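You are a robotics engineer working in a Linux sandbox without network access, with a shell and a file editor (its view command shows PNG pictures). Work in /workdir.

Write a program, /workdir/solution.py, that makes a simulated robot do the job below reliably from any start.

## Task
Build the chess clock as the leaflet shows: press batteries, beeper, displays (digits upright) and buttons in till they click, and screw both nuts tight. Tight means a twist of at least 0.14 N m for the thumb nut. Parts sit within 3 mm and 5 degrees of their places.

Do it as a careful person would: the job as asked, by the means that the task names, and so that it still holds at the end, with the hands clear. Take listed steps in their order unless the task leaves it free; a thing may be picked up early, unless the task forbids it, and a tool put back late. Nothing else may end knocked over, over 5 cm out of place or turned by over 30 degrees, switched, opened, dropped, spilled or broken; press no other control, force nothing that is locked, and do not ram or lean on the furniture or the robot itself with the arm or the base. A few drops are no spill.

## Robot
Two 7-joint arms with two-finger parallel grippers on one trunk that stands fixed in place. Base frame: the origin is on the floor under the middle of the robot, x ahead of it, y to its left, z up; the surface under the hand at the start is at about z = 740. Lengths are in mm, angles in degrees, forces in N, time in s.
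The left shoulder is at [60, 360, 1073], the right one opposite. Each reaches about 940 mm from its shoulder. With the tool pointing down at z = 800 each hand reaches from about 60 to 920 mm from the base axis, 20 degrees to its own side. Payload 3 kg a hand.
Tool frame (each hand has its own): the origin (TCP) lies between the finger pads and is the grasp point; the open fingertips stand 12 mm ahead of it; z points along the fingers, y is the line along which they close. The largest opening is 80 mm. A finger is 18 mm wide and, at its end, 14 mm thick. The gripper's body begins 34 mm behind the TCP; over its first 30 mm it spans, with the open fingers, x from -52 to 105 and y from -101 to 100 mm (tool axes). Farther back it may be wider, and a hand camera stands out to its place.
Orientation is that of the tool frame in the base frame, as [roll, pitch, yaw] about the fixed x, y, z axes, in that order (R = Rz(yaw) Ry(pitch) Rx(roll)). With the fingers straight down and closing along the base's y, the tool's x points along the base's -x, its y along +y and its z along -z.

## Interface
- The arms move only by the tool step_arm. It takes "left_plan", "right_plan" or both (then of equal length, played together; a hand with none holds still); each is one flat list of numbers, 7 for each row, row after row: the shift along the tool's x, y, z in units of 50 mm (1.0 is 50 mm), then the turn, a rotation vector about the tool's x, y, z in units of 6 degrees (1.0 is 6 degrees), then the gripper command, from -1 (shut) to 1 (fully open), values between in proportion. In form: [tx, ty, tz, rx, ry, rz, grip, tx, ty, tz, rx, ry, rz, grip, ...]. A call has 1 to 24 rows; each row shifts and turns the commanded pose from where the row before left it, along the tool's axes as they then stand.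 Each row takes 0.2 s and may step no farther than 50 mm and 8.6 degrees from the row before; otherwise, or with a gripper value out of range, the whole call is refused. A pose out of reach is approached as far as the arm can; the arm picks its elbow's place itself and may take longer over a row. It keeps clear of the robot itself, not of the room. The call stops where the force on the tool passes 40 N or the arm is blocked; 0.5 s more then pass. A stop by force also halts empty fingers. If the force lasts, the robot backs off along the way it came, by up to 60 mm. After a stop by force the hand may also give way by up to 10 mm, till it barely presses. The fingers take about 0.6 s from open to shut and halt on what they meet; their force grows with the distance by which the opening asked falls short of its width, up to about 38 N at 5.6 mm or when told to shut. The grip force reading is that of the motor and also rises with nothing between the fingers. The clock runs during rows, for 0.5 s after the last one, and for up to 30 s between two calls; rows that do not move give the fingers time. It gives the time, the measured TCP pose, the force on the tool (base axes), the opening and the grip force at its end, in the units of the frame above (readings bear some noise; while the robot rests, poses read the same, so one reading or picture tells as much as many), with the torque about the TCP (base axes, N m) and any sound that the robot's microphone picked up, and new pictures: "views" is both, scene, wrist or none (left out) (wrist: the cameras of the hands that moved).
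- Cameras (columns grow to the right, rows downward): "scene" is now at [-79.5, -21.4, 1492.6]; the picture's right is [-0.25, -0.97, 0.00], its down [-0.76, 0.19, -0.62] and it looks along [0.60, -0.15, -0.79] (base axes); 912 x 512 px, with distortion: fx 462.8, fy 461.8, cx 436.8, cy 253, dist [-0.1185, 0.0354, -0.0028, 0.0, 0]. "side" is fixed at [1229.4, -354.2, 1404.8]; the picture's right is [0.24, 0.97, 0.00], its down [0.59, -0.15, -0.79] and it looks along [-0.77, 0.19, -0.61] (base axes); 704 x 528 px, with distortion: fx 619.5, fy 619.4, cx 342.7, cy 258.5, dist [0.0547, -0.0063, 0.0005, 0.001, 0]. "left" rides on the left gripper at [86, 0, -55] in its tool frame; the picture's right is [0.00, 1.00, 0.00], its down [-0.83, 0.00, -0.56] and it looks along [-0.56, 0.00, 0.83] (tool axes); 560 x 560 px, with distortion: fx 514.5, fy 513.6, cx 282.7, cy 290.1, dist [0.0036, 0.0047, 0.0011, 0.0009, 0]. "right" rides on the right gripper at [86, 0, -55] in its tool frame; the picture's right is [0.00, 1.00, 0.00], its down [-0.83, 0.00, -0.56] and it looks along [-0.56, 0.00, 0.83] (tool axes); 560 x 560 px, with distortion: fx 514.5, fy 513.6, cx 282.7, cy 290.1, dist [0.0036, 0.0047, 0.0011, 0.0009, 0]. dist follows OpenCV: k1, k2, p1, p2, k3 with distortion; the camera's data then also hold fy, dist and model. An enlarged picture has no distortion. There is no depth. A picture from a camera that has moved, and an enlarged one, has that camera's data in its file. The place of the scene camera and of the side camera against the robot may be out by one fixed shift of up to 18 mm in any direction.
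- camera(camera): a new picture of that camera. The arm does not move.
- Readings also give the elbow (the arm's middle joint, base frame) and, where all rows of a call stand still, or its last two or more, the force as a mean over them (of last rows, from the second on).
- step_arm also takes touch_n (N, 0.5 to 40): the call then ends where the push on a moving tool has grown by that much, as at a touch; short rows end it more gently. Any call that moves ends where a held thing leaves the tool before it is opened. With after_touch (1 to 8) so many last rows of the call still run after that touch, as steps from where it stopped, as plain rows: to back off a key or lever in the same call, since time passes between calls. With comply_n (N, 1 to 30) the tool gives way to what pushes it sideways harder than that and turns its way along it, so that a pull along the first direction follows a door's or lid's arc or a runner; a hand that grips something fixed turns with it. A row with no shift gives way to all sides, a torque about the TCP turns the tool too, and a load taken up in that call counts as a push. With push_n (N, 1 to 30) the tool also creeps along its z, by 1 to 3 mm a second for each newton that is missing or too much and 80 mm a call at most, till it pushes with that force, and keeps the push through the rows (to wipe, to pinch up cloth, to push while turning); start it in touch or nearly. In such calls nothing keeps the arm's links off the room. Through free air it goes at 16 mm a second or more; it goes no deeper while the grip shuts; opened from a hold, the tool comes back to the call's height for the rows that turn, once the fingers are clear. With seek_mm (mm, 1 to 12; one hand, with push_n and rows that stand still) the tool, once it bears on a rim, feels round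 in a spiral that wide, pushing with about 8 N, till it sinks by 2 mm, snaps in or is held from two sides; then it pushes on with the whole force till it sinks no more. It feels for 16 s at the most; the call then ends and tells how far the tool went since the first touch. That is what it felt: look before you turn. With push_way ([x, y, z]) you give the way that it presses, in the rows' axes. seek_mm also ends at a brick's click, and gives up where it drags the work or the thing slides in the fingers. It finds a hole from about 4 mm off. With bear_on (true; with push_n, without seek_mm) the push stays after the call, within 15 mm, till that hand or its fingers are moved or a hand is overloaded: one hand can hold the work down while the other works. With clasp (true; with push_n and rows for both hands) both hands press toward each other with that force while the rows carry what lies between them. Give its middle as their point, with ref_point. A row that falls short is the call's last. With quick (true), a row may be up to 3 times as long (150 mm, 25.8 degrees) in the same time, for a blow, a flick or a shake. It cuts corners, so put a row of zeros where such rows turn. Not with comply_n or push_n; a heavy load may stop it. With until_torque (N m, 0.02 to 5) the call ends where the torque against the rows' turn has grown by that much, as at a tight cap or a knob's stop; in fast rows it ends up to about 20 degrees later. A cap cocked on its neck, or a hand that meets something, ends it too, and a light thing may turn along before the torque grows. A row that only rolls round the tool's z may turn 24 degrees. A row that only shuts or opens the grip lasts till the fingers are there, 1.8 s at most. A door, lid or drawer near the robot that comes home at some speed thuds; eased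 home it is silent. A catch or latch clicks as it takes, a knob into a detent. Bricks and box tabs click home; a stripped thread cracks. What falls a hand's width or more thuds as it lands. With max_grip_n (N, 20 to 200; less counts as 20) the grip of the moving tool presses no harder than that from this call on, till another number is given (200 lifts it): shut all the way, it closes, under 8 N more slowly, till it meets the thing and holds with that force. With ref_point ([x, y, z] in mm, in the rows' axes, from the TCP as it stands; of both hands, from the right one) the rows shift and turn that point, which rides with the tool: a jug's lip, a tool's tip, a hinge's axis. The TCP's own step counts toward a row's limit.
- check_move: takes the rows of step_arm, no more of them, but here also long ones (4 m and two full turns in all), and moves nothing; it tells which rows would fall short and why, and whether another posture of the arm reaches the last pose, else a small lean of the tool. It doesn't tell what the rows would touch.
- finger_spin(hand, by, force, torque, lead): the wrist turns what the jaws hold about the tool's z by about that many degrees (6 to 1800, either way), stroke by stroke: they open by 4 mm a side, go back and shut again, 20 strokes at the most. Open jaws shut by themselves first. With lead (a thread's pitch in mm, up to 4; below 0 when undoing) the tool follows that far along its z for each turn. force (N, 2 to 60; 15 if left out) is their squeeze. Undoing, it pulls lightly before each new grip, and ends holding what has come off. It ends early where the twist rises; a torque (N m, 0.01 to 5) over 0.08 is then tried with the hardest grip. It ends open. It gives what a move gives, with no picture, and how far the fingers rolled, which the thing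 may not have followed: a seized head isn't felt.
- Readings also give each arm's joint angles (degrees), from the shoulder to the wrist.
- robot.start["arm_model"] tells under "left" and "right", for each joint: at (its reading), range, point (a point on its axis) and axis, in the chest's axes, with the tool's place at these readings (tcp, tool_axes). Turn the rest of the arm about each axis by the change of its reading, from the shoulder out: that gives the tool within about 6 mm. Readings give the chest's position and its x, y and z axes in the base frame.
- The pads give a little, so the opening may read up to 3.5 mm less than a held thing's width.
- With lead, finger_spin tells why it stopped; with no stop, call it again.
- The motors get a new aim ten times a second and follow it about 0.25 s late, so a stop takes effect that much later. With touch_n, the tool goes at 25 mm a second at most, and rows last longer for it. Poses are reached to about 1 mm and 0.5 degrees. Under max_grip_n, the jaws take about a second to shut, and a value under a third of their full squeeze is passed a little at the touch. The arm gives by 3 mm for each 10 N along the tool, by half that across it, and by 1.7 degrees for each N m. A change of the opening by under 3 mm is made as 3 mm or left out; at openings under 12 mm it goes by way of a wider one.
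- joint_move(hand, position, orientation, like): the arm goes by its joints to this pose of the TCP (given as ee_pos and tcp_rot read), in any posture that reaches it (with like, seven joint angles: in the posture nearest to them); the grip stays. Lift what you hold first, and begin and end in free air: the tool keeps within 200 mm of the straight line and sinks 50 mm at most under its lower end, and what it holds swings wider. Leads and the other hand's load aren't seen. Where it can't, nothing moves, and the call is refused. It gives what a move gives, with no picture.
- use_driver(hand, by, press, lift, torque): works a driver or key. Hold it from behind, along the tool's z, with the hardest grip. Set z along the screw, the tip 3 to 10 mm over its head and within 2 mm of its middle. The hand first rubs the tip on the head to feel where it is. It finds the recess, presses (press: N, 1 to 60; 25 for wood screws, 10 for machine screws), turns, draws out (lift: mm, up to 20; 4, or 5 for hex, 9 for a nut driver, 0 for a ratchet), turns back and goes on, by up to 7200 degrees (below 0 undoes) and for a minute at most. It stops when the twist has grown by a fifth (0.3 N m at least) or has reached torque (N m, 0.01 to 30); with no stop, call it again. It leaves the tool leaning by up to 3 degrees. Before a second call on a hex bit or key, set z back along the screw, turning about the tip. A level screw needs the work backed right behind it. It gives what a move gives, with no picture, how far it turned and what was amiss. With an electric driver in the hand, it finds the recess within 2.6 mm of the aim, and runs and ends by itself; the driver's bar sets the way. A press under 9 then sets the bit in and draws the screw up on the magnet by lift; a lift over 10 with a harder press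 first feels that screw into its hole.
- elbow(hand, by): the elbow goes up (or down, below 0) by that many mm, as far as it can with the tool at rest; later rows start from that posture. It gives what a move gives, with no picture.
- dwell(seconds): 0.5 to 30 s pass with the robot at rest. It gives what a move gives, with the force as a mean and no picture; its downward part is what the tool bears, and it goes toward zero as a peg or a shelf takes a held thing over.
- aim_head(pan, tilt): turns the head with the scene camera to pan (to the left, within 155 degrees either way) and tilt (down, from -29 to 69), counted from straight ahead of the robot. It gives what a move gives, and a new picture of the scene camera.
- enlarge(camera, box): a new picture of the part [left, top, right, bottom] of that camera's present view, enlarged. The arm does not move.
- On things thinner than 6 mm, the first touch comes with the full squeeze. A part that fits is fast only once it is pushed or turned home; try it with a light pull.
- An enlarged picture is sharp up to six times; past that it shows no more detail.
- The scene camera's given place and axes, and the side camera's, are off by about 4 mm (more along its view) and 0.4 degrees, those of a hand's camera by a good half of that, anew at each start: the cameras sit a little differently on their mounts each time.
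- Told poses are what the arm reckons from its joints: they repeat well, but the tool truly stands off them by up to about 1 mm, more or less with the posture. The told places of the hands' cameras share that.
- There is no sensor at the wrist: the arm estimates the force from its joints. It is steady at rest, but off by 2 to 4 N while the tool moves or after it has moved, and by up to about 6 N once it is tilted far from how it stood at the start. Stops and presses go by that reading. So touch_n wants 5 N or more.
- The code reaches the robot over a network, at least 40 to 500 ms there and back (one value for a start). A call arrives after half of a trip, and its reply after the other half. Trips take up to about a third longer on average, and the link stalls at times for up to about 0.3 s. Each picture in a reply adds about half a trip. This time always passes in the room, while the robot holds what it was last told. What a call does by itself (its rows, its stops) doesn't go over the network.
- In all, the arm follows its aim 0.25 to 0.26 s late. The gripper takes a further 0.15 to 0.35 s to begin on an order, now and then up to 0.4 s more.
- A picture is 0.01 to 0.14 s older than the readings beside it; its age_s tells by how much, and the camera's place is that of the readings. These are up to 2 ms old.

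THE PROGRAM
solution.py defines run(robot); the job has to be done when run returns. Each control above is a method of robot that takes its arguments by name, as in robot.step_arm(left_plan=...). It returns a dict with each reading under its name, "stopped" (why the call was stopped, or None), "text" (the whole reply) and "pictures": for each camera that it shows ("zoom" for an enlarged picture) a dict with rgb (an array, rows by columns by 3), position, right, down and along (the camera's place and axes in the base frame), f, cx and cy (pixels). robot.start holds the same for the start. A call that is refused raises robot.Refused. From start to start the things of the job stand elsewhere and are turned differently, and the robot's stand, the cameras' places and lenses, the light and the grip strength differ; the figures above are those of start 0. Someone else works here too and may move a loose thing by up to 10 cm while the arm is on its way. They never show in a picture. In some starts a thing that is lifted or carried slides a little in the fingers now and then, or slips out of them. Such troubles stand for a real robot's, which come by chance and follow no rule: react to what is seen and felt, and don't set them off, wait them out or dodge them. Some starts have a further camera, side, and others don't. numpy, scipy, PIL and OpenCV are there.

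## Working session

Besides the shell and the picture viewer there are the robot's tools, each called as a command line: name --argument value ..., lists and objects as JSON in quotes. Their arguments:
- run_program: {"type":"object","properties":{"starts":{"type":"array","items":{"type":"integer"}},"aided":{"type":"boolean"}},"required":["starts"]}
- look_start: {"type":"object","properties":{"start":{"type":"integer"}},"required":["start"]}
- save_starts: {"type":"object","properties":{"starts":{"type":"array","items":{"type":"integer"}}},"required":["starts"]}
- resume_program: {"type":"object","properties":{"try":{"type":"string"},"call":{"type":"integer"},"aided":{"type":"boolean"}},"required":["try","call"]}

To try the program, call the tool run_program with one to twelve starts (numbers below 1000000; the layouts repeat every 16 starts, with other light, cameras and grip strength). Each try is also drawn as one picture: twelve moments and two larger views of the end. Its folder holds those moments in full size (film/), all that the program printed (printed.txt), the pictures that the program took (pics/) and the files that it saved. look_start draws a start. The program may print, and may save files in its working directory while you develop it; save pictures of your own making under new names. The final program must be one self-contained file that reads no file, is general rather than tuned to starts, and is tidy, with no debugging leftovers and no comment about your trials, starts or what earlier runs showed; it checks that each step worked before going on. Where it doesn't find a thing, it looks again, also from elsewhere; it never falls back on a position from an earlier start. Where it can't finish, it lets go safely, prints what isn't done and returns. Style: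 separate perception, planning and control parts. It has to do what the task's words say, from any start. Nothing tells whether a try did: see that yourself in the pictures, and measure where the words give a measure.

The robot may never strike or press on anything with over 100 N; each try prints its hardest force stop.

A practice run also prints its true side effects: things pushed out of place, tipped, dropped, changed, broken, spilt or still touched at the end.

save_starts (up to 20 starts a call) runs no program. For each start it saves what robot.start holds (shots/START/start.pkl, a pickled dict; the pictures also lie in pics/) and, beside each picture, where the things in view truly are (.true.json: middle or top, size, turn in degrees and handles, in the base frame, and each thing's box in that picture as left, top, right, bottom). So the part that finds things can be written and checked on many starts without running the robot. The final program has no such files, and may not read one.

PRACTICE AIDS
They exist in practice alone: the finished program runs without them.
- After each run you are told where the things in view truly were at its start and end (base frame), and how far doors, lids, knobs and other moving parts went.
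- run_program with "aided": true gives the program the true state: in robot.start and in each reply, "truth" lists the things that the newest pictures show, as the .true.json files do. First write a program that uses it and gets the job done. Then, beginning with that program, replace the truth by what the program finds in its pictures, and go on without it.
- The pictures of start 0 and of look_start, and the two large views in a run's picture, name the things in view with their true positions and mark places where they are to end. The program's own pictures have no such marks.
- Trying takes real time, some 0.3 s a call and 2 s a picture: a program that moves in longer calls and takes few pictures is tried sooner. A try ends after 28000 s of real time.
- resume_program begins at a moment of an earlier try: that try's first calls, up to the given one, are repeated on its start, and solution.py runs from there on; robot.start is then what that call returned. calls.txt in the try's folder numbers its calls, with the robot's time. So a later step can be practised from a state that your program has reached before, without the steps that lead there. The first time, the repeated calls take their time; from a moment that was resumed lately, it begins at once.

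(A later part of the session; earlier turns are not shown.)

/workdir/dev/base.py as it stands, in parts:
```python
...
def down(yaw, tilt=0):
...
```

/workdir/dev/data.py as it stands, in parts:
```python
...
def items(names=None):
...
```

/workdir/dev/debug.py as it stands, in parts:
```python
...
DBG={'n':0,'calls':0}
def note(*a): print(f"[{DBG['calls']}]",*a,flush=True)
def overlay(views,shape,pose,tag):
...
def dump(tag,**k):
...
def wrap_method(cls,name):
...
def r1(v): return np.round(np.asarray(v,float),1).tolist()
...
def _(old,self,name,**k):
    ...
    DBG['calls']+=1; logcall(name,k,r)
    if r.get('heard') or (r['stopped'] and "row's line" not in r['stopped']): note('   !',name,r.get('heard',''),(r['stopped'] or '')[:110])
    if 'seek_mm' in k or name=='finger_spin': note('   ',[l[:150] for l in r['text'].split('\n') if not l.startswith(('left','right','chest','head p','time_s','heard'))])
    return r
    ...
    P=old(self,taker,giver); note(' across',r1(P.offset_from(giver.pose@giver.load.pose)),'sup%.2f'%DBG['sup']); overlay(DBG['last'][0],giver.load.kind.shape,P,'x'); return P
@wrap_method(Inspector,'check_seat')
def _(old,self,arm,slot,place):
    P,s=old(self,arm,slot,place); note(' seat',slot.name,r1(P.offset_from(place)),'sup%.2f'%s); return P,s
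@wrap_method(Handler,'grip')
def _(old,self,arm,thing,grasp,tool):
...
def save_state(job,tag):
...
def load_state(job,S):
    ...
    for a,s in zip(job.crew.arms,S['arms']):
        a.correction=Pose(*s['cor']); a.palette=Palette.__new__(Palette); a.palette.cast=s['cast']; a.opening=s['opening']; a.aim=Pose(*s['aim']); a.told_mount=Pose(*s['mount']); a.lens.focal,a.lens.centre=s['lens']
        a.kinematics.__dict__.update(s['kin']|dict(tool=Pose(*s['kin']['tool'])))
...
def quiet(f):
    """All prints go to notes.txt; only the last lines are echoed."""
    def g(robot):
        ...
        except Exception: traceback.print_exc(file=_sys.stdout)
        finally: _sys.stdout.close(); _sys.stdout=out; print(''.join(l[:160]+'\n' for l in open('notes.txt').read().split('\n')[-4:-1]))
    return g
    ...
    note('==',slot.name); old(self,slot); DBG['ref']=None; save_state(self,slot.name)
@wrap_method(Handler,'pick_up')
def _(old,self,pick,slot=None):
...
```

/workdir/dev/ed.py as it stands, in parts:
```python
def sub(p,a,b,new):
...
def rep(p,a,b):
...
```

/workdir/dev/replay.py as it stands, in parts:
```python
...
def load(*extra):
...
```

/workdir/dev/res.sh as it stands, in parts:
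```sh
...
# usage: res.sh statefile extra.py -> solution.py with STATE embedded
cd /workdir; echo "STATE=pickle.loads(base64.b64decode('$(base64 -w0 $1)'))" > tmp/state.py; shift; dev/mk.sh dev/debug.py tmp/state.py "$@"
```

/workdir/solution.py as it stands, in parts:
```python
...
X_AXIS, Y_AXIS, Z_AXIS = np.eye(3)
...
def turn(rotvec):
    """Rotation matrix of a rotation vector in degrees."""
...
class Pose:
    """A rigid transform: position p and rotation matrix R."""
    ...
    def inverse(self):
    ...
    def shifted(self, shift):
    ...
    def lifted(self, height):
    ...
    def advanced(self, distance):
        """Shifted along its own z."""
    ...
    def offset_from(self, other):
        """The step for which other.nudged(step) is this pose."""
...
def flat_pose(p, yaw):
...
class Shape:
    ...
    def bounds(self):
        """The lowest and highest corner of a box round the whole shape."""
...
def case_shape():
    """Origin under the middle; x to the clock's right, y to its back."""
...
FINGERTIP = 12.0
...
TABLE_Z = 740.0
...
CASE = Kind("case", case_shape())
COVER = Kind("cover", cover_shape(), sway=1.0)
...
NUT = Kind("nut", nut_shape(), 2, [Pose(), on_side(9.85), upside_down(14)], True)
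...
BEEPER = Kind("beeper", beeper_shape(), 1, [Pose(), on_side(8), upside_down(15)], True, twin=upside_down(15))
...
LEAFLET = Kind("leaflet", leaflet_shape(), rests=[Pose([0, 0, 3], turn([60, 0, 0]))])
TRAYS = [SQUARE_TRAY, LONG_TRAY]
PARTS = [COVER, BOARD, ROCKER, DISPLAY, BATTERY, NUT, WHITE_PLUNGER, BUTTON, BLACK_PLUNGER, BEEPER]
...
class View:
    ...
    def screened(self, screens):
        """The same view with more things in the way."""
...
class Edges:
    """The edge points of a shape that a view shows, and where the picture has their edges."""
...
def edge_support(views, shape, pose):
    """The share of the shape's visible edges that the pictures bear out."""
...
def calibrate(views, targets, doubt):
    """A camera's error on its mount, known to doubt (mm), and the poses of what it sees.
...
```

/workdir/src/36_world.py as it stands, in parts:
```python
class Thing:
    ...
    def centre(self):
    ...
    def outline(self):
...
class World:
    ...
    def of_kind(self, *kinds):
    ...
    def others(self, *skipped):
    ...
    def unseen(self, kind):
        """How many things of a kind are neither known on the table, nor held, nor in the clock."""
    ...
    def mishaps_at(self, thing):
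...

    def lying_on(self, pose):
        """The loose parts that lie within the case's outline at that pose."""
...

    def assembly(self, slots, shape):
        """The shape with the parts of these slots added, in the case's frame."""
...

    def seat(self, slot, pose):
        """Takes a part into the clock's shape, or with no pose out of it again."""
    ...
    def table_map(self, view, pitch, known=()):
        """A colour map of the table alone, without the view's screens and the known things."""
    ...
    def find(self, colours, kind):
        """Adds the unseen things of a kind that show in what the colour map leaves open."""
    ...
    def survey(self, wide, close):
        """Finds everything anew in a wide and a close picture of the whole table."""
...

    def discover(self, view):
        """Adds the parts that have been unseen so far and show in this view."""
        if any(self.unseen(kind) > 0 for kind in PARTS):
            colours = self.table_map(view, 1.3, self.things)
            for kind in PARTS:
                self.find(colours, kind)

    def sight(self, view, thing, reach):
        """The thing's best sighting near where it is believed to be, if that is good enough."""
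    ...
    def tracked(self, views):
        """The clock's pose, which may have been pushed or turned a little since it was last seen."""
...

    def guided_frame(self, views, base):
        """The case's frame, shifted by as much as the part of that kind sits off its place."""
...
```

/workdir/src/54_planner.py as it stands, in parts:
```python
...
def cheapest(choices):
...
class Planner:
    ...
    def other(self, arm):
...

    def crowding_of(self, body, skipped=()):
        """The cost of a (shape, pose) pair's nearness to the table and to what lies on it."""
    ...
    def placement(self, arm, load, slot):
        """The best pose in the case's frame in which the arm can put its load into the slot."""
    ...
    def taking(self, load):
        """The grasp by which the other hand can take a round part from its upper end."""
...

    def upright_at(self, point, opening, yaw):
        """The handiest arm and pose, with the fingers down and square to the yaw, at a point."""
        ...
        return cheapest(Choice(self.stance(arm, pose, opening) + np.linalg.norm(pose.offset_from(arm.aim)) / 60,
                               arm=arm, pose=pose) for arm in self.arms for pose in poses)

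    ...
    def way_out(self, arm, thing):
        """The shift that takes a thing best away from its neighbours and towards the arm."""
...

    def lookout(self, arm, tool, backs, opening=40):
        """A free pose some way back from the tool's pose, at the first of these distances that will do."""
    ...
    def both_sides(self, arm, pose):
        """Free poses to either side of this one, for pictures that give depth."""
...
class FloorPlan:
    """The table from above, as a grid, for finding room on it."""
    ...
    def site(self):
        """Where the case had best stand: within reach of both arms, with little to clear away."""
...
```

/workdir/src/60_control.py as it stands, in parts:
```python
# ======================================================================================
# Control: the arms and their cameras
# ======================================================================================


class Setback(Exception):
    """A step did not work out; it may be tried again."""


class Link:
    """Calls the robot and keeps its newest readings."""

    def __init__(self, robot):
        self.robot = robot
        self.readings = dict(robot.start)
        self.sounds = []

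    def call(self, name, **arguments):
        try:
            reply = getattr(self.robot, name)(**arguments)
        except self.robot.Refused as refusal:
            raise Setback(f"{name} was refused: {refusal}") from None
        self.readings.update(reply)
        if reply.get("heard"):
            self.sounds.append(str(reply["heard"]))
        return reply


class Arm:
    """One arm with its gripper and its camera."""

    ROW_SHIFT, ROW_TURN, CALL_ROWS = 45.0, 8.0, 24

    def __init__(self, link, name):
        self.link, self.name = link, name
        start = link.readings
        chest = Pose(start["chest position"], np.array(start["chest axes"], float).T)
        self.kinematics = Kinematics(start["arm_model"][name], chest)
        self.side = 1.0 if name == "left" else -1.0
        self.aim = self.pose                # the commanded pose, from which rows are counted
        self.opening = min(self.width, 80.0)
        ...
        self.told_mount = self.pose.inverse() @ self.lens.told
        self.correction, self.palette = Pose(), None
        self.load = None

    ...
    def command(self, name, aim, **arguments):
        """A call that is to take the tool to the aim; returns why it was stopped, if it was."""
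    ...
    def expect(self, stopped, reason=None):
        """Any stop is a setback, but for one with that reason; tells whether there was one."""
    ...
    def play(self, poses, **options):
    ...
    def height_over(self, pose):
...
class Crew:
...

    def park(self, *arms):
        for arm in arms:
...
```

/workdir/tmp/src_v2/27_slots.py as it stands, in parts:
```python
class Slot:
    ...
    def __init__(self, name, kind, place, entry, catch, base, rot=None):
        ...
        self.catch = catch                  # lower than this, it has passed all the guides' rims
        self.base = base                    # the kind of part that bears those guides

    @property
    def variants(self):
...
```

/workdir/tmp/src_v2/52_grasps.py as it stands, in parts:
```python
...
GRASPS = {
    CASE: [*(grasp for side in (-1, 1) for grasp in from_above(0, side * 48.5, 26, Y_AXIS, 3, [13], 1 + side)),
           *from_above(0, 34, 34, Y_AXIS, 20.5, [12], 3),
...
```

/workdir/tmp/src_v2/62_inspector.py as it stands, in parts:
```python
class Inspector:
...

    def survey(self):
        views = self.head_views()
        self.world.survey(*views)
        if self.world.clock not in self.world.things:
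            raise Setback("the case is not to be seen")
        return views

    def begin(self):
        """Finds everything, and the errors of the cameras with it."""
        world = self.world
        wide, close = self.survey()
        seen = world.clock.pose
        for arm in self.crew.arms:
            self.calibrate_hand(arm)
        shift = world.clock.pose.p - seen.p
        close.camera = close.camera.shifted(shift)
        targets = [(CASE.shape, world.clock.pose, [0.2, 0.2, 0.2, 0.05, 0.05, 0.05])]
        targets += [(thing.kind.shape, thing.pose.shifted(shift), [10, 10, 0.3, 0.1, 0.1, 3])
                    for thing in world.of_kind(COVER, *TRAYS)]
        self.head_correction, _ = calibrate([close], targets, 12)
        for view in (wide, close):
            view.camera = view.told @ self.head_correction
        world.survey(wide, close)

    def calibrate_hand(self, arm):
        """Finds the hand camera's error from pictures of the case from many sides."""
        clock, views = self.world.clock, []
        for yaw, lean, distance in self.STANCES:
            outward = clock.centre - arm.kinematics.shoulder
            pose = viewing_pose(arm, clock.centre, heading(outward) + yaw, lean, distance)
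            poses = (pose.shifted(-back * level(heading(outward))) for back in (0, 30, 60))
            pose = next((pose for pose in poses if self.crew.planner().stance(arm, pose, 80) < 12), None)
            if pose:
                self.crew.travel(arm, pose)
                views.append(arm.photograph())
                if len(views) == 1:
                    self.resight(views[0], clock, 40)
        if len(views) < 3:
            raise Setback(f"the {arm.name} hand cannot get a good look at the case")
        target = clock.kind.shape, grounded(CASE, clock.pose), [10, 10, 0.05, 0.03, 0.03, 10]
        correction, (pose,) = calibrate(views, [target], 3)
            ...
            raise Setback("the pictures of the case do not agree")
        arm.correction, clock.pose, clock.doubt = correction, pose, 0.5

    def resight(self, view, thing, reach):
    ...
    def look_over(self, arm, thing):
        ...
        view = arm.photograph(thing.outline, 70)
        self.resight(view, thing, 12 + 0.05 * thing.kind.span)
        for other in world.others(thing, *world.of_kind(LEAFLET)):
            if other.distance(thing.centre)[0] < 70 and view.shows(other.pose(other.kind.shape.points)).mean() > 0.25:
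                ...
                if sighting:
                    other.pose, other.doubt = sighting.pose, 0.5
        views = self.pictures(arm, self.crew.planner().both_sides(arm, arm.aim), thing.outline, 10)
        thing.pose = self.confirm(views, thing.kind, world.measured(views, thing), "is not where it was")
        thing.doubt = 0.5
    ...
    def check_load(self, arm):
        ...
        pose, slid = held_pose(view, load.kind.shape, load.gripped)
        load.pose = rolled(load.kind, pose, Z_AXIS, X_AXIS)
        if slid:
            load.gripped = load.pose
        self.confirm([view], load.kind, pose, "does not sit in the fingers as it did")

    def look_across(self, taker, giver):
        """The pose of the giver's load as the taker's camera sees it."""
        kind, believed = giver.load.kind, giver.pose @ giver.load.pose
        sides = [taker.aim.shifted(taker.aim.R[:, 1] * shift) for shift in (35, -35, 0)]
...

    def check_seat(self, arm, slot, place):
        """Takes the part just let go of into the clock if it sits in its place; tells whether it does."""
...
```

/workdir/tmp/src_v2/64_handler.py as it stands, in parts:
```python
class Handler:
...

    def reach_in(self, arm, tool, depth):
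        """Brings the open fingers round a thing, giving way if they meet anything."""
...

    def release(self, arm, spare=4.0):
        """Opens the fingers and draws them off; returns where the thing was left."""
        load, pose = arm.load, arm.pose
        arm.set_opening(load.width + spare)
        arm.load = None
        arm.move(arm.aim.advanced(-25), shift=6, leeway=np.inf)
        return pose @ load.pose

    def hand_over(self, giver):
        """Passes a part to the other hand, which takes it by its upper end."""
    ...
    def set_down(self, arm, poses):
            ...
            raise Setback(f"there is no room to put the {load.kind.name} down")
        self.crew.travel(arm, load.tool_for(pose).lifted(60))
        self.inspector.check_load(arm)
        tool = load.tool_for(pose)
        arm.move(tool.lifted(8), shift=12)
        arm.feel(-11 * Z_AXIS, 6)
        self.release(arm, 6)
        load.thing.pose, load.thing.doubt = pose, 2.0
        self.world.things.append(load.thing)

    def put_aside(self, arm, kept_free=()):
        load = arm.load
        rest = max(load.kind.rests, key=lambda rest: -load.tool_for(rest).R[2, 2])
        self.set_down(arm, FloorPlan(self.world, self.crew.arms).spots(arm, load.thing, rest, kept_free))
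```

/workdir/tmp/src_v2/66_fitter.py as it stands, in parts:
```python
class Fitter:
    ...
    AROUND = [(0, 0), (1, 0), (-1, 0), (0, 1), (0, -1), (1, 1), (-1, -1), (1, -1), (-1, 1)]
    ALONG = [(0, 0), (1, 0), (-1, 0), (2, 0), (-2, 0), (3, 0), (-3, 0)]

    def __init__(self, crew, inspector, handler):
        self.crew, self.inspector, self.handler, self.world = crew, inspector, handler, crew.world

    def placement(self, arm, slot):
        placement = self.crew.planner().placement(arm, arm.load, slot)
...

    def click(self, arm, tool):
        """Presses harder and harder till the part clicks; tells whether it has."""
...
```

```bash
cd /workdir && python3 - <<'E'
import sys; sys.path.insert(0,'dev')
from ed import *
p='src/36_world.py'
sub(p,'    def lying_on','    def assembly','''    def parts_within(self, pose, margin):
        """The loose parts that reach into the case's outline at that pose, widened by the margin."""
        def intrudes(thing):
            points = pose.inverse()(thing.pose(thing.kind.shape.probes))
            return (np.abs(points[:, :2]) < CASE.shape.bounds[1][:2] + margin).all(1).any()

        return list(filter(intrudes, self.of_kind(*PARTS)))

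''')
sub(p,'    def discover','    def sight','''    def discover(self, view):
        """Adds the things that have been unseen so far and show in this view."""
        kinds = [kind for kind in (self.clock.kind, *PARTS) if self.unseen(kind) > 0]
        colours = self.table_map(view, 1.3, self.things) if kinds else None
        for kind in kinds:
            self.find(colours, kind)

''')
rep(p,'''    def guided_frame(self''','''    def sits(self, views, slot):
        """Whether the part that counts as seated is in its place, or in its guides just over it."""
        shape, place = slot.kind.shape, self.clock.pose @ self.seated[slot]
        rest = self.assembly([other for other in self.seated if other is not slot], case_shape())
        views = [view.screened([(rest, self.clock.pose)]) for view in views]
        guesses = [place.lifted(share * slot.catch) for share in (0, 0.5, 1)]
        pose = best_refined(views, shape, guesses, [1, 1, 1.5, 1.5, 1.5, 1])
        offset = pose.offset_from(place)
        return (edge_support(views, shape, pose) > 0.3 and np.linalg.norm(offset[:2]) < 2.2 and offset[2] < slot.catch
                and (slot.kind.round or np.linalg.norm(offset[3:]) < 3))

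    def guided_frame(self''')
p='src/52_grasps.py'
sub(p,'    CASE: [*(','    BEEPER:','''    CASE: [*from_above(0, -48.5, 26, Y_AXIS, 3, [13]),
           *(grasp for side in (-1, 1) for grasp in from_above(side * 35, 48.5, 26, Y_AXIS, 3, [13], 4)),
           *(grasp for side in (-1, 1) for grasp in from_above(side * 83.5, 30, 26, X_AXIS, 3, [13], 8))],
''')
p='src/54_planner.py'
rep(p,'''    def crowding_of(self''','''    def nearest_arm(self, point):
        return min(self.arms, key=lambda arm: np.linalg.norm(point - arm.kinematics.shoulder))

    def slots_in_reach(self):
        places = self.world.clock.pose([slot.pose.p for slot in SLOTS])
        return all(np.linalg.norm((place - self.nearest_arm(place).kinematics.shoulder)[:2]) < 765 for place in places)

    def crowding_of(self''')
p='src/60_control.py'
rep(p,'''    def park(self''','''    def bring_over(self, point, opening, height):
        """Brings a hand, fingers down, to a height over a point in the clock; returns its arm."""
        choice = self.planner().upright_at(point, opening, self.world.clock.pose.yaw)
        if choice is None:
            raise Setback("neither hand can get at the clock")
        choice.arm.opening = opening
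        self.travel(choice.arm, choice.pose.lifted(height))
        return choice.arm

    def park(self''')
p='src/62_inspector.py'
sub(p,'    def survey(self)','    def calibrate_hand','''    def survey(self):
        """Finds everything anew; returns the scene camera's views."""
        views = self.head_views()
        self.world.survey(*views)
        self.search(self.world.clock.kind)
        return views

    def search(self, kind):
        """Goes over the table with the hand cameras till a thing of that kind is known."""
        points = [np.array([x, y, TABLE_Z]) for y in (0, 220, 440, -220, -440) for x in (480, 740)]
        if self.world.clock.pose:
            points.insert(0, self.world.clock.centre)
        while not self.world.of_kind(kind):
            if not points:
                raise Setback(f"no {kind.name} is to be seen")
            vantage = self.crew.planner().vantage(points.pop(0))
            if vantage:
                vantage.arm.opening = 80
                self.crew.travel(vantage.arm, vantage.pose)
                self.world.discover(vantage.arm.photograph())

    def begin(self):
        """Finds everything, and with it the errors of the scene camera and of one hand's camera."""
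        world = self.world
        wide, close = self.survey()
        seen = world.clock.pose
        self.calibrate_hand(self.crew.planner().nearest_arm(seen.p))
        shift = world.clock.pose.p - seen.p
        close.camera = close.camera.shifted(shift)
        targets = [(CASE.shape, world.clock.pose, [0.2, 0.2, 0.2, 0.05, 0.05, 0.05])]
        targets += [(thing.kind.shape, thing.pose.shifted(shift), [10, 10, 0.3, 0.1, 0.1, 3])
                    for thing in world.of_kind(COVER, *TRAYS)]
        correction, _ = calibrate([close], targets, 12)
        if np.linalg.norm(correction.p) > 35:
            raise Setback("the cameras do not agree on where the case is")
        self.head_correction = correction
        for view in (wide, close):
            view.camera = view.told @ correction
        world.survey(wide, close)

''')
rep(p,'''        self.resight(view, thing, 12 + 0.05 * thing.kind.span)
''','''        self.resight(view, thing, 12 + 0.05 * thing.kind.span)
''')
rep(p,'''                    other.pose, other.doubt = sighting.pose, 0.5
''','''                    other.pose, other.doubt = sighting.pose, 0.5
        world.discover(view)
''')
rep(p,'''        load.pose = rolled(load.kind, pose, Z_AXIS, X_AXIS)
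        if slid:
            load.gripped = load.pose
        self.confirm([view], load.kind, pose, "does not sit in the fingers as it did")
''','''        self.confirm([view], load.kind, pose, "does not sit in the fingers as it did")
        load.pose = rolled(load.kind, pose, Z_AXIS, X_AXIS)
        if slid:
            load.gripped = load.pose
''')
sub(p,'    def check_seat',None,'''    def check_seat(self, slot):
        """Looks from two sides whether a part that was let go of sits in its place."""
        clock = self.world.clock
        arm = self.crew.bring_over(clock.pose(slot.top + 85 * Z_AXIS), 80, 0)
        views = self.pictures(arm, self.crew.planner().both_sides(arm, arm.aim), clock.outline, 15)
        clock.pose = self.confirm(views, clock.kind, self.world.tracked(views), "is not where it was")
        return self.world.sits(views, slot)


''')
rep(p,'''        arm.correction, clock.pose, clock.doubt = correction, pose, 0.5
''','''        arm.correction, arm.calibrated, clock.pose, clock.doubt = correction, True, pose, 0.5
''')
rep('src/60_control.py','''        self.correction, self.palette = Pose(), None
''','''        self.correction, self.calibrated, self.palette = Pose(), False, None
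''')
rep('src/27_slots.py','''        self.base = base                    # the kind of part that bears those guides
''','''        self.base = base                    # the kind of part that bears those guides
        self.top = np.r_[place[:2], self.pose(kind.shape.corners)[:, 2].max()]
''')
p='src/64_handler.py'
sub(p,'    def lookout','    def reach_in','''    def look_from(self, pick, backs):
        pose = self.crew.planner().lookout(pick.arm, pick.tool, backs)
        if pose is None:
            raise Setback(f"there is no room to look at the {pick.thing.kind.name}")
        self.crew.travel(pick.arm, pose)

    def pick_up(self, things, slot=None):
        """Lifts the handiest of the things, with a grasp chosen at close sight; returns the arm."""
        planner = self.crew.planner(lenient=True)
        pick = cheapest(planner.pick(thing, slot) for thing in things)
        if pick is None:
            raise Setback(f"the {things[0].kind.name} is out of reach")
        arm, thing = pick.arm, pick.thing
        try:
            arm.opening = 80
            self.look_from(pick, (150, 120, 90))
            self.inspector.look_over(arm, thing)
            pick = self.crew.planner().pick(thing, slot, [arm]) or self.hemmed_in(arm, thing)
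            self.look_from(pick, (65, 80, 100))
            self.inspector.look_closely(arm, thing)
            tool = rolled(thing.kind, thing.pose, -Z_AXIS, X_AXIS) @ pick.grasp.pose
            arm.opening = pick.opening
            self.reach_in(arm, tool, 22)
            self.grip(arm, thing, pick.grasp, tool)
        except Setback:
            self.world.mishaps.append(pick)
            raise
        self.world.things.remove(thing)
        arm.move(arm.aim.advanced(-30), shift=10)
        return arm

    def hemmed_in(self, arm, thing):
        """Gives a pick up; from the second time on, it first draws the thing out with the fingertips."""
        planner = self.crew.planner(lenient=True)
        top = np.r_[thing.centre[:2], thing.outline[:, 2].max() + FINGERTIP + 12]
        over = planner.upright_at(top, 0, thing.pose.yaw, [arm])
        if over and self.world.mishaps_at(thing):
            arm.opening = 0
            self.crew.travel(arm, over.pose)
            if arm.feel(-18 * Z_AXIS, 5):
                arm.play(arm.rows_along([arm.aim.shifted(planner.way_out(arm, thing))], 3), push_n=4)
            arm.move(arm.pose.lifted(30), shift=10)
        raise Setback(f"there is no room for the fingers round the {thing.kind.name}")

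''')
sub(p,'    def release','    def hand_over','''    def release(self, arm, spare=4.0):
        """Opens the fingers and draws them off."""
        arm.set_opening((arm.load or arm).width + spare)
        arm.load = None
        arm.move(arm.aim.advanced(-25), shift=6, leeway=np.inf)

''')
sub(p,'        self.crew.travel(arm, load.tool_for(pose).lifted(60))','    def put_aside','''        self.crew.travel(arm, load.tool_for(pose).lifted(60))
        with contextlib.suppress(Setback):
            self.inspector.check_load(arm)
        tool = load.tool_for(pose)
        arm.move(tool.lifted(35), shift=12)
        for _ in range(2):
            if arm.height_over(tool) > 1.5:
                arm.feel(-(arm.height_over(tool) + 3) * Z_AXIS, 6, 3)
        load.thing.pose, load.thing.doubt = pose, 2.0
        self.world.things.append(load.thing)
        self.release(arm, 6)

''')
rep('src/54_planner.py','''    def upright_at(self, point, opening, yaw):''','''    def upright_at(self, point, opening, yaw, arms=None):''')
rep('src/54_planner.py','''for arm in self.arms for pose in poses)''','''for arm in arms or self.arms for pose in poses)''')
p='src/66_fitter.py'
rep(p,'''    def __init__(self, crew, inspector, handler):
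        self.crew, self.inspector, self.handler, self.world = crew, inspector, handler, crew.world
''','''    def __init__(self, crew, inspector, handler):
        self.crew, self.inspector, self.handler, self.world = crew, inspector, handler, crew.world
        self.clicked = set()
''')
sub(p,'    def click',None,'''    def press(self, arm, slot, forces):
        """Presses harder and harder till the part clicks."""
        for force in forces:
            if not self.crew.link.clicks:
                with contextlib.suppress(Setback):
                    arm.feel(-(slot.catch + 2 + force / 2) * Z_AXIS, force, 1.0)
        if self.crew.link.clicks:
            self.clicked.add(slot)

    def spin(self, arm):
        """Gives the nut between the fingers three turns and leaves it; tells whether it has come down."""
        stopped = arm.command("finger_spin", None, hand=arm.name, by=1080, force=15, torque=0.2, lead=self.PITCH)
        arm.load, arm.opening = None, max(arm.width, 28)
        arm.move(arm.aim.lifted(25), shift=6)
        return arm.expect(stopped, "twist")

    def insert(self, arm, slot):
        """Puts the load in and lets go of it."""
        place, frame = self.align(arm, slot)
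        self.crew.link.clicks = 0
        self.lower(arm, slot, arm.load.tool_for(frame @ place), frame)
        self.world.seat(slot, place)
        if slot.kind is NUT:
            self.spin(arm)
            return
        if slot.kind in CLICKING:
            self.press(arm, slot, (12, 20, 30))
        self.handler.release(arm)

    def reach_for(self, slot, height, opening):
        """Brings a hand to a height over a seated part's top, by a new picture; returns its arm."""
        clock, point = self.world.clock, slot.top + height * Z_AXIS
        arm = self.crew.bring_over(clock.pose(point), opening, 50)
        self.inspector.find_clock(arm)
        self.handler.reach_in(arm, Pose(clock.pose(point), arm.aim.R), 15)
        return arm

    def settle(self, slot):
        """Makes sure that a part sits in its place, and presses it home if it has not clicked yet."""
        if slot not in self.clicked and not self.inspector.check_seat(slot):
            self.world.seat(slot, None)
            raise Setback(f"the {slot.name} does not sit in its place")
        if slot.kind in CLICKING and slot not in self.clicked:
            arm = self.reach_for(slot, FINGERTIP + slot.catch + 1, 0)
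            self.crew.link.clicks = 0
            self.press(arm, slot, (15, 22))
            arm.move(arm.pose.lifted(25), shift=6)
            if slot not in self.clicked:
                self.world.seat(slot, None)
                raise Setback(f"the {slot.name} does not click")

    def tighten(self, slot):
        """Screws a nut down and gives it a last twist, bearing on it so that the clock does not turn."""
        if not any(self.spin(self.reach_for(slot, 6.8, 30)) for _ in range(6)):
            raise Setback(f"the {slot.name} does not come down")
        for torque in self.TWISTS:
            arm = self.reach_for(slot, 4.3, 30)
            arm.set_opening(0)
            gripped = arm.width > 16
            rows = [arm.aim @ flat_pose([0, 0, 0], angle) for angle in range(3, 31, 3)]
            stopped = arm.play(rows, until_torque=torque, push_n=12) if gripped else ""
            arm.aim = arm.pose
            self.handler.release(arm, 11)
            if arm.expect(stopped, "torque"):
                return
        raise Setback(f"the {slot.name} does not get tight")


''')
rep(p,'''(3, 0), (-3, 0)]
''','''(3, 0), (-3, 0)]
    PITCH = 0.8                             # of the nuts' thread
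    TWISTS = (0.35, 0.28)                   # N m; well over the 0.14 asked for, as the reading is noisy
''')
p='src/60_control.py'
rep(p,"        self.sounds = []\n","        self.clicks = 0                     # how many have been heard\n")
rep(p,'''        if reply.get("heard"):
            self.sounds.append(str(reply["heard"]))
''','''        self.clicks += any(sound in str(reply.get("heard")) for sound in ("snap", "click"))
''')
open('src/70_job.py','w').write('''# ======================================================================================
# The job
# ======================================================================================


class Job:
    """The leaflet's steps in their order, each tried again after a setback."""

    ATTEMPTS = 8

    def __init__(self, robot):
        self.crew = Crew(Link(robot))
        self.world = self.crew.world
        self.inspector = Inspector(self.crew)
        self.handler = Handler(self.crew, self.inspector)
        self.fitter = Fitter(self.crew, self.inspector, self.handler)

    def steps(self):
        """The name and action of each step, and whether the later ones depend on it."""
        yield "find the parts", self.inspector.begin, True
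        yield "bring the case within reach", self.bring_case_near, True
        yield "check the hands' cameras", self.calibrate_hands, True
        for slot in SLOTS:
            yield f"put the {slot.name} in", functools.partial(self.install, slot), True
            if slot.kind is NUT:
                yield f"tighten the {slot.name}", functools.partial(self.fitter.tighten, slot), False

    def calibrate_hands(self):
        for arm in self.crew.arms:
            if not arm.calibrated:
                self.inspector.calibrate_hand(arm)

    def clear_away(self, things, pose):
        """Takes things to where they are not in the way of the case at that pose."""
        for thing in things:
            self.handler.put_aside(self.handler.pick_up([thing]), [pose(CASE.shape.corners * 1.3)])

    def bring_case_near(self):
        if self.crew.planner().slots_in_reach():
            return
        clock, sites = self.world.clock, FloorPlan(self.world, self.crew.arms).site()
        if not sites:
            raise Setback("there is no room for the case nearer by")
        self.clear_away(self.world.parts_within(sites[0], 15), sites[0])
        self.handler.set_down(self.handler.pick_up([clock]), sites)
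        self.inspector.survey()
        if not self.crew.planner().slots_in_reach():
            raise Setback("the case is still too far off")

    def candidates(self, kind):
        """The things of a kind to choose from; those that keep failing are searched for anew."""
        world = self.world
        if all(len(world.mishaps_at(thing)) > 1 for thing in world.of_kind(kind)):
            world.things = world.others(*world.of_kind(kind))
            self.inspector.search(kind)
        strays = world.parts_within(world.clock.pose, -3)
        self.clear_away([thing for thing in strays if thing.kind is not kind], world.clock.pose)
        return [thing for thing in strays if thing.kind is kind] or world.of_kind(kind)

    def fetch(self, slot):
        """Gets a part into a hand that can put it into the slot; returns that arm."""
        for _ in range(4):
            arm = next((arm for arm in self.crew.arms if arm.load), None)
            arm = arm or self.handler.pick_up(self.candidates(slot.kind), slot)
            planner = self.crew.planner()
            if not planner.placement(arm, arm.load, slot) and planner.taking(arm.load):
                arm = self.handler.hand_over(arm)
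            if planner.placement(arm, arm.load, slot):
                return arm
            self.handler.put_aside(arm)
        raise Setback(f"the {slot.name} cannot be brought to the clock")

    def install(self, slot):
        if slot not in self.world.seated:
            self.fitter.insert(self.fetch(slot), slot)
        self.fitter.settle(slot)

    def recover(self, kept=None):
        """Sees what the hands still hold and where everything is; puts down all but the kept kind."""
        arms = self.crew.arms
        self.crew.link.call("dwell", seconds=1)
        for arm in arms:
            arm.aim = arm.pose
            if arm.load and arm.width < arm.load.width - 4:
                arm.load = None
        if all(arm.load for arm in arms):
            self.handler.release(arms[0], 8)
        self.inspector.survey()
        for arm in arms:
            if arm.load and arm.load.kind is not kept:
                self.handler.put_aside(arm)

    def persist(self, action):
        """Tells whether the action has worked out in one of its attempts."""
        wanted = next((slot.kind for slot in SLOTS if slot not in self.world.seated), None)
        for attempt in range(self.ATTEMPTS):
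            try:
                if attempt:
                    self.recover(wanted if attempt % 2 else None)
                action()
                return True
            except Setback as setback:
                print(f"Setback: {setback}.")
        return False

    def withdraw(self):
        """Puts down what the hands hold and takes them clear."""
        if any(arm.load for arm in self.crew.arms):
            self.recover()
        self.crew.park(*self.crew.arms)

    def run(self):
        undone, going = [], True
        for name, action, needed in self.steps():
            if not (going and self.persist(action)):
                undone.append(name)
                going = going and not needed
        if not self.persist(self.withdraw):
            undone.append("take the hands clear")
        print("Not done: " + "; ".join(undone) + "." if undone else "The chess clock is built.")


def run(robot):
    Job(robot).run()
''')
# ---- debug layer
p='dev/debug.py'
sub(p,"@wrap_method(Inspector,'check_seat')","@wrap_method(Handler,'grip')",'''_best_refined=best_refined
def best_refined(views,shape,guesses,spread):
    P=_best_refined(views,shape,guesses,spread); DBG['br']=(views,P); return P
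@wrap_method(World,'sits')
def _(old,self,views,slot):
    ok=old(self,views,slot); V,P=DBG['br']; note(' seat',slot.name,r1(P.offset_from(self.clock.pose@self.seated[slot])),'sup%.2f'%edge_support(V,slot.kind.shape,P),'' if ok else 'BAD')
    if not ok: overlay(V,slot.kind.shape,P,'BADSEAT')
    return ok
@wrap_method(World,'survey')
def _(old,self,wide,close):
    old(self,wide,close); miss=[(k.name,self.unseen(k)) for k in [LEAFLET,*TRAYS,*PARTS] if self.unseen(k)]; note(' survey unseen',miss)
    im=np.clip(close.rgb[...,::-1]*(190/max(np.percentile(close.rgb,97),60)),0,255).astype('u1').copy()
    for t in self.things:
        for u in Edges(close,t.kind.shape,t.pose).pixels: cv2.circle(im,(int(u[0]*16),int(u[1]*16)),14,(255,255,0),-1,cv2.LINE_AA,4)
    cv2.imwrite(f"o{DBG['calls']:04d}_survey.jpg",im); dump('survey',views=[wide,close],seated=[(s.name,P.p,P.R) for s,P in self.seated.items()])
@wrap_method(World,'discover')
def _(old,self,view):
    n=len(self.things); old(self,view)
    for t in self.things[n:]: note(' discovered',t.kind.name,r1(t.centre),round(t.pose.tilt))
@wrap_method(Inspector,'resight')
def _(old,self,view,thing,reach):
    try: old(self,view,thing,reach)
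    except Setback: overlay([view],thing.kind.shape,thing.pose,'LOST'); dump('lost',views=[view],kind=thing.kind.name,pose=thing.pose); raise
@wrap_method(Inspector,'search')
def _(old,self,kind):
    if not self.world.of_kind(kind): note(' SEARCH',kind.name)
    old(self,kind)
@wrap_method(Handler,'set_down')
def _(old,self,arm,poses):
    DBG['ref']=None; t=arm.load.thing; old(self,arm,poses); note(' DOWN',t.kind.name,arm.name,t.pose)
@wrap_method(Handler,'hand_over')
def _(old,self,arm):
    note(' handover'); return old(self,arm)
''')
sub(p,"@wrap_method(Handler,'pick_up')",None,'''@wrap_method(Handler,'look_from')
def _(old,self,pick,backs):
    DBG['ref']=None
    if backs[0]>100: note(' pick',pick.thing.kind.name,pick.arm.name,round(pick.cost),r1(pick.thing.centre))
    return old(self,pick,backs)
@wrap_method(Job,'steps')
def _(old,self):
    skip=[s.name for s in SLOTS[:FIRST]]
    for i,(name,action,needed) in enumerate(old(self)):
        if 'STATE' in globals() and (i<3 or any(s.name in name for s in self.world.seated)): continue
        if any(n in name for n in skip): continue
        yield name,action,needed
        if i==2: save_state(self,'begun')
        if name==globals().get('LAST'): return
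@wrap_method(Setback,'__init__')
def _(old,self,*a):
    old(self,*a); note(' SB',str(a[0])[:150])
run=quiet(run)
''')
rep(p,"if r.get('heard') or (r['stopped'] and \"row's line\" not in r['stopped']): note('   !',name,r.get('heard',''),(r['stopped'] or '')[:110])","if r.get('heard') or (r['stopped'] and \"row's line\" not in r['stopped']): note('   !',name,r.get('heard',''),(r['stopped'] or '')[:110])")
rep(p,"if 'seek_mm' in k or name=='finger_spin': note(","if name=='finger_spin': note(r[k['hand']+'_ee_pos'],")
rep(p,"[-4:-1]))","[-2:-1]))")
rep(p,"a.correction=Pose(*s['cor']);","a.calibrated=True; a.correction=Pose(*s['cor']);")
E
cat > dev/sum.sh <<'E'
#!/bin/bash
# compact summary of the newest run: sum.sh RUN
for d in /workdir/runs/$1_*; do echo "## $(basename $d) calls $(grep -o '^\[[0-9]*' $d/notes.txt | tail -1 | tr -d '[')"; awk '/ == /{s=$3" "$4} /SB |SLID|BAD|DOWN|SEARCH|discovered|unseen \[\(|Error|Not done|swing|thud|crack|line [0-9]/{print "  " s ": " substr($0,1,'${2:-150}')}' $d/notes.txt; done
E
chmod +x dev/sum.sh; echo "FIRST=0" > tmp/first.py; dev/mk.sh dev/debug.py tmp/first.py; python3 -c "import solution"; python3 -m pyflakes solution.py 2>/dev/null | head; grep -h "finger_spin" runs/029_start6/notes.txt | head -3; grep -h -A1 "finger_spin" runs/029_start6/notes.txt | tail -3; python3 - <<'E'
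import sys; sys.path.insert(0,'/workdir/dev')
import pickle
f=open('/workdir/runs/029_start6/log.pkl','rb')
while True:
    try: n,name,k,r=pickle.load(f)
    except EOFError: break
    if name=='finger_spin': print(n,repr(r['stopped']),[l for l in r['text'].split('\n') if not l.startswith(('left','right','chest','head p','time_s'))])
E
```

```text
[124]    ! finger_spin  the twist at the wrist rose to the torque asked for
[124]    ! finger_spin  the twist at the wrist rose to the torque asked for
[124]     ['fingers rolled: 408.0', 'strokes: 7', 'stopped: the twist at the wrist rose to the torque asked for']
116 None ['fingers rolled: 1080.0', 'strokes: 7']
118 None ['fingers rolled: 910.0', 'strokes: 6']
120 None ['fingers rolled: 388.0', 'strokes: 8']
122 None ['fingers rolled: 441.0', 'strokes: 8']
124 'the twist at the wrist rose to the torque asked for' ['fingers rolled: 408.0', 'strokes: 7', 'stopped: the twist at the wrist rose to the torque asked for']
```

run_program --starts '[0,1,2,3]' --aided true

```text
start 0: the program ran to its end; ended at 1404 s after 1072 calls; force stops 0; side effects: clock button is still touched; picture: runs/030_start0/film.png
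truly, at the start (base frame, mm): clock case middle [690.0, -85.0, 764.0], turned 90.0 degrees; circuit board middle [441.0, 133.0, 755.0], turned 103.0 degrees; rocker bar middle [522.0, -280.0, 760.0], turned -90.0 degrees; clock cover middle [676.0, -288.0, 754.0], turned -74.0 degrees; white plunger middle [454.0, -529.0, 758.0], turned -108.0 degrees; black plunger middle [568.0, -211.0, 758.0], turned 171.0 degrees; battery middle [553.0, -32.0, 747.0], turned 137.0 degrees; battery middle [554.0, -147.0, 747.0], turned -3.0 degrees; beeper middle [495.0, -6.0, 747.0], turned 149.0 degrees; clock display middle [470.0, 251.0, 757.0], turned 166.0 degrees; clock display middle [586.0, 266.0, 758.0], turned 41.0 degrees; push button middle [511.0, -112.0, 746.0], turned -17.0 degrees; push button middle [397.0, -384.0, 746.0], turned -87.0 degrees; push button middle [443.0, -345.0, 754.0], turned -89.0 degrees; push button middle [613.0, -414.0, 746.0], turned 67.0 degrees; thumb nut middle [419.0, -121.0, 747.0], turned 83.0 degrees
truly, at the end (base frame, mm): clock case middle [692.0, -87.0, 764.0], turned 89.0 degrees; circuit board middle [707.0, -88.0, 770.0], turned 89.0 degrees; rocker bar middle [522.0, -280.0, 760.0], turned -90.0 degrees; clock cover middle [676.0, -288.0, 754.0], turned -74.0 degrees; white plunger middle [454.0, -529.0, 758.0], turned -108.0 degrees; black plunger middle [568.0, -211.0, 758.0], turned 171.0 degrees; battery middle [706.0, -127.0, 755.0], turned 89.0 degrees; battery middle [707.0, -47.0, 755.0], turned 89.0 degrees; beeper middle [706.0, -87.0, 753.0], turned 133.0 degrees; clock display middle [694.0, -130.0, 773.0], turned 89.0 degrees; clock display middle [695.0, -46.0, 773.0], turned 89.0 degrees; push button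 middle [619.0, 115.0, 755.0], turned 0.0 degrees; push button middle [434.0, -600.0, 994.0], turned -55.0 degrees; push button middle [724.0, -101.0, 777.0], turned -121.0 degrees; push button middle [724.0, -127.0, 777.0], turned 29.0 degrees; thumb nut middle [419.0, -121.0, 747.0], turned 83.0 degrees
Not done: put the button 3 in; put the button 4 in; put the rocker bar in; put the cover in; put the left nut in; tighten the left nut; put the right nut in; ti

start 1: the program ran to its end; ended at 741 s after 459 calls; force stops 0; side effects: clock beeper on the floor; picture: runs/030_start1/film.png
truly, at the start (base frame, mm): clock case middle [532.0, -36.0, 764.0], turned -176.0 degrees; circuit board middle [637.0, 248.0, 764.0], turned -95.0 degrees; rocker bar middle [522.0, -230.0, 760.0], turned -90.0 degrees; clock cover middle [725.0, -368.0, 754.0], turned -12.0 degrees; white plunger middle [598.0, -189.0, 758.0], turned -110.0 degrees; black plunger middle [429.0, -455.0, 758.0], turned -79.0 degrees; battery middle [601.0, 67.0, 747.0], turned 17.0 degrees; battery middle [406.0, -5.0, 747.0], turned 121.0 degrees; beeper middle [574.0, 184.0, 755.0], turned -108.0 degrees; clock display middle [531.0, 265.0, 760.0], turned -55.0 degrees; clock display middle [667.0, -79.0, 747.0], turned -112.0 degrees; push button middle [532.0, -459.0, 746.0], turned -120.0 degrees; push button middle [526.0, 63.0, 746.0], turned -156.0 degrees; push button middle [485.0, -457.0, 746.0], turned 55.0 degrees; push button middle [408.0, -505.0, 746.0], turned 171.0 degrees; thumb nut middle [604.0, -484.0, 747.0], turned -163.0 degrees
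truly, at the end (base frame, mm): clock case middle [531.0, -36.0, 764.0], turned -175.0 degrees; circuit board middle [637.0, 248.0, 764.0], turned -95.0 degrees; rocker bar middle [522.0, -230.0, 760.0], turned -90.0 degrees; clock cover middle [725.0, -368.0, 754.0], turned -12.0 degrees; white plunger middle [598.0, -189.0, 758.0], turned -110.0 degrees; black plunger middle [429.0, -455.0, 758.0], turned -79.0 degrees; battery middle [601.0, 67.0, 747.0], turned 17.0 degrees; battery middle [406.0, -5.0, 747.0], turned 121.0 degrees; beeper middle [368.0, -379.0, 10.0], turned 33.0 degrees; clock display middle [531.0, 265.0, 760.0], turned -55.0 degrees; clock display middle [667.0, -79.0, 747.0], turned -112.0 degrees; push button middle [532.0, -459.0, 746.0], turned -120.0 degrees; push button middle [526.0, 63.0, 746.0], turned -156.0 degrees; push button middle [485.0, -457.0, 746.0], turned 55.0 degrees; push button middle [408.0, -505.0, 746.0], turned 171.0 degrees; thumb nut middle [604.0, -484.0, 747.0], turned -163.0 degrees
Not done: put the beeper in; put the left battery in; put the right battery in; put the board in; put the left display in; put the right display in; put the but

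start 2: the program ran to its end; ended at 2230 s after 989 calls; force stops 0; side effects: none; picture: runs/030_start2/film.png
truly, at the start (base frame, mm): clock case middle [790.0, -53.0, 764.0], turned -90.0 degrees; circuit board middle [846.0, 225.0, 753.0], turned -174.0 degrees; rocker bar middle [672.0, -280.0, 760.0], turned -90.0 degrees; clock cover middle [838.0, -382.0, 754.0], turned 37.0 degrees; white plunger middle [604.0, -532.0, 758.0], turned -100.0 degrees; black plunger middle [836.0, -245.0, 758.0], turned -58.0 degrees; battery middle [677.0, 29.0, 747.0], turned -177.0 degrees; battery middle [562.0, 32.0, 747.0], turned 160.0 degrees; beeper middle [697.0, -18.0, 747.0], turned -23.0 degrees; clock display middle [583.0, -85.0, 747.0], turned 78.0 degrees; clock display middle [694.0, -152.0, 747.0], turned 40.0 degrees; push button middle [532.0, -428.0, 746.0], turned 120.0 degrees; push button middle [616.0, -161.0, 746.0], turned -18.0 degrees; push button middle [627.0, -238.0, 754.0], turned -147.0 degrees; push button middle [754.0, -220.0, 746.0], turned 133.0 degrees; thumb nut middle [645.0, -36.0, 747.0], turned 122.0 degrees
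truly, at the end (base frame, mm): clock case middle [573.0, -57.0, 764.0], turned -92.0 degrees; circuit board middle [558.0, -56.0, 770.0], turned -92.0 degrees; rocker bar middle [606.0, -57.0, 770.0], turned -92.0 degrees; clock cover middle [572.0, -56.0, 780.0], turned -92.0 degrees; white plunger middle [607.0, -8.0, 794.0], turned -42.0 degrees; black plunger middle [605.0, -108.0, 793.0], turned -30.0 degrees; battery middle [557.0, -96.0, 755.0], turned -92.0 degrees; battery middle [560.0, -16.0, 755.0], turned 88.0 degrees; beeper middle [559.0, -56.0, 753.0], turned -11.0 degrees; clock display middle [572.0, -14.0, 773.0], turned -92.0 degrees; clock display middle [569.0, -98.0, 773.0], turned -92.0 degrees; push button middle [540.0, -68.0, 777.0], turned 118.0 degrees; push button middle [539.0, -94.0, 777.0], turned 100.0 degrees; push button middle [541.0, -42.0, 777.0], turned -134.0 degrees; push button middle [542.0, -16.0, 777.0], turned -1.0 degrees; thumb nut middle [538.0, -128.0, 788.0], turned 162.0 degrees
The chess clock is built.

start 3: the program ran to its end; ended at 2533 s after 1304 calls; force stops 0; side effects: none; picture: runs/030_start3/film.png
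truly, at the start (base frame, mm): clock case middle [746.0, -32.0, 764.0], turned -89.0 degrees; circuit board middle [648.0, 426.0, 756.0], turned -82.0 degrees; rocker bar middle [622.0, -180.0, 760.0], turned -90.0 degrees; clock cover middle [752.0, -234.0, 754.0], turned 108.0 degrees; white plunger middle [476.0, -236.0, 758.0], turned 15.0 degrees; black plunger middle [648.0, -370.0, 766.0], turned -95.0 degrees; battery middle [563.0, 125.0, 747.0], turned -77.0 degrees; battery middle [667.0, 108.0, 747.0], turned -19.0 degrees; beeper middle [506.0, -59.0, 747.0], turned -112.0 degrees; clock display middle [509.0, 386.0, 755.0], turned -18.0 degrees; clock display middle [729.0, 222.0, 752.0], turned 147.0 degrees; push button middle [728.0, 112.0, 746.0], turned 170.0 degrees; push button middle [588.0, 20.0, 746.0], turned -116.0 degrees; push button middle [484.0, 75.0, 746.0], turned 125.0 degrees; push button middle [835.0, -85.0, 746.0], turned -35.0 degrees; thumb nut middle [586.0, -22.0, 747.0], turned 154.0 degrees
truly, at the end (base frame, mm): clock case middle [600.0, -7.0, 764.0], turned -91.0 degrees; circuit board middle [586.0, -7.0, 770.0], turned -91.0 degrees; rocker bar middle [634.0, -8.0, 770.0], turned -91.0 degrees; clock cover middle [600.0, -7.0, 780.0], turned -91.0 degrees; white plunger middle [634.0, 42.0, 794.0], turned 44.0 degrees; black plunger middle [632.0, -57.0, 793.0], turned -31.0 degrees; battery middle [587.0, 33.0, 755.0], turned 89.0 degrees; battery middle [586.0, -47.0, 755.0], turned 89.0 degrees; beeper middle [586.0, -7.0, 753.0], turned -67.0 degrees; clock display middle [599.0, 34.0, 773.0], turned -91.0 degrees; clock display middle [597.0, -49.0, 773.0], turned -91.0 degrees; push button middle [567.0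, -20.0, 777.0], turned 136.0 degrees; push button middle [568.0, 6.0, 777.0], turned 34.0 degrees; push button middle [569.0, 32.0, 777.0], turned 0.0 degrees; push button middle [567.0, -46.0, 777.0], turned -58.0 degrees; thumb nut middle [567.0, -79.0, 788.0], turned 2.0 degrees
The chess clock is built.
```

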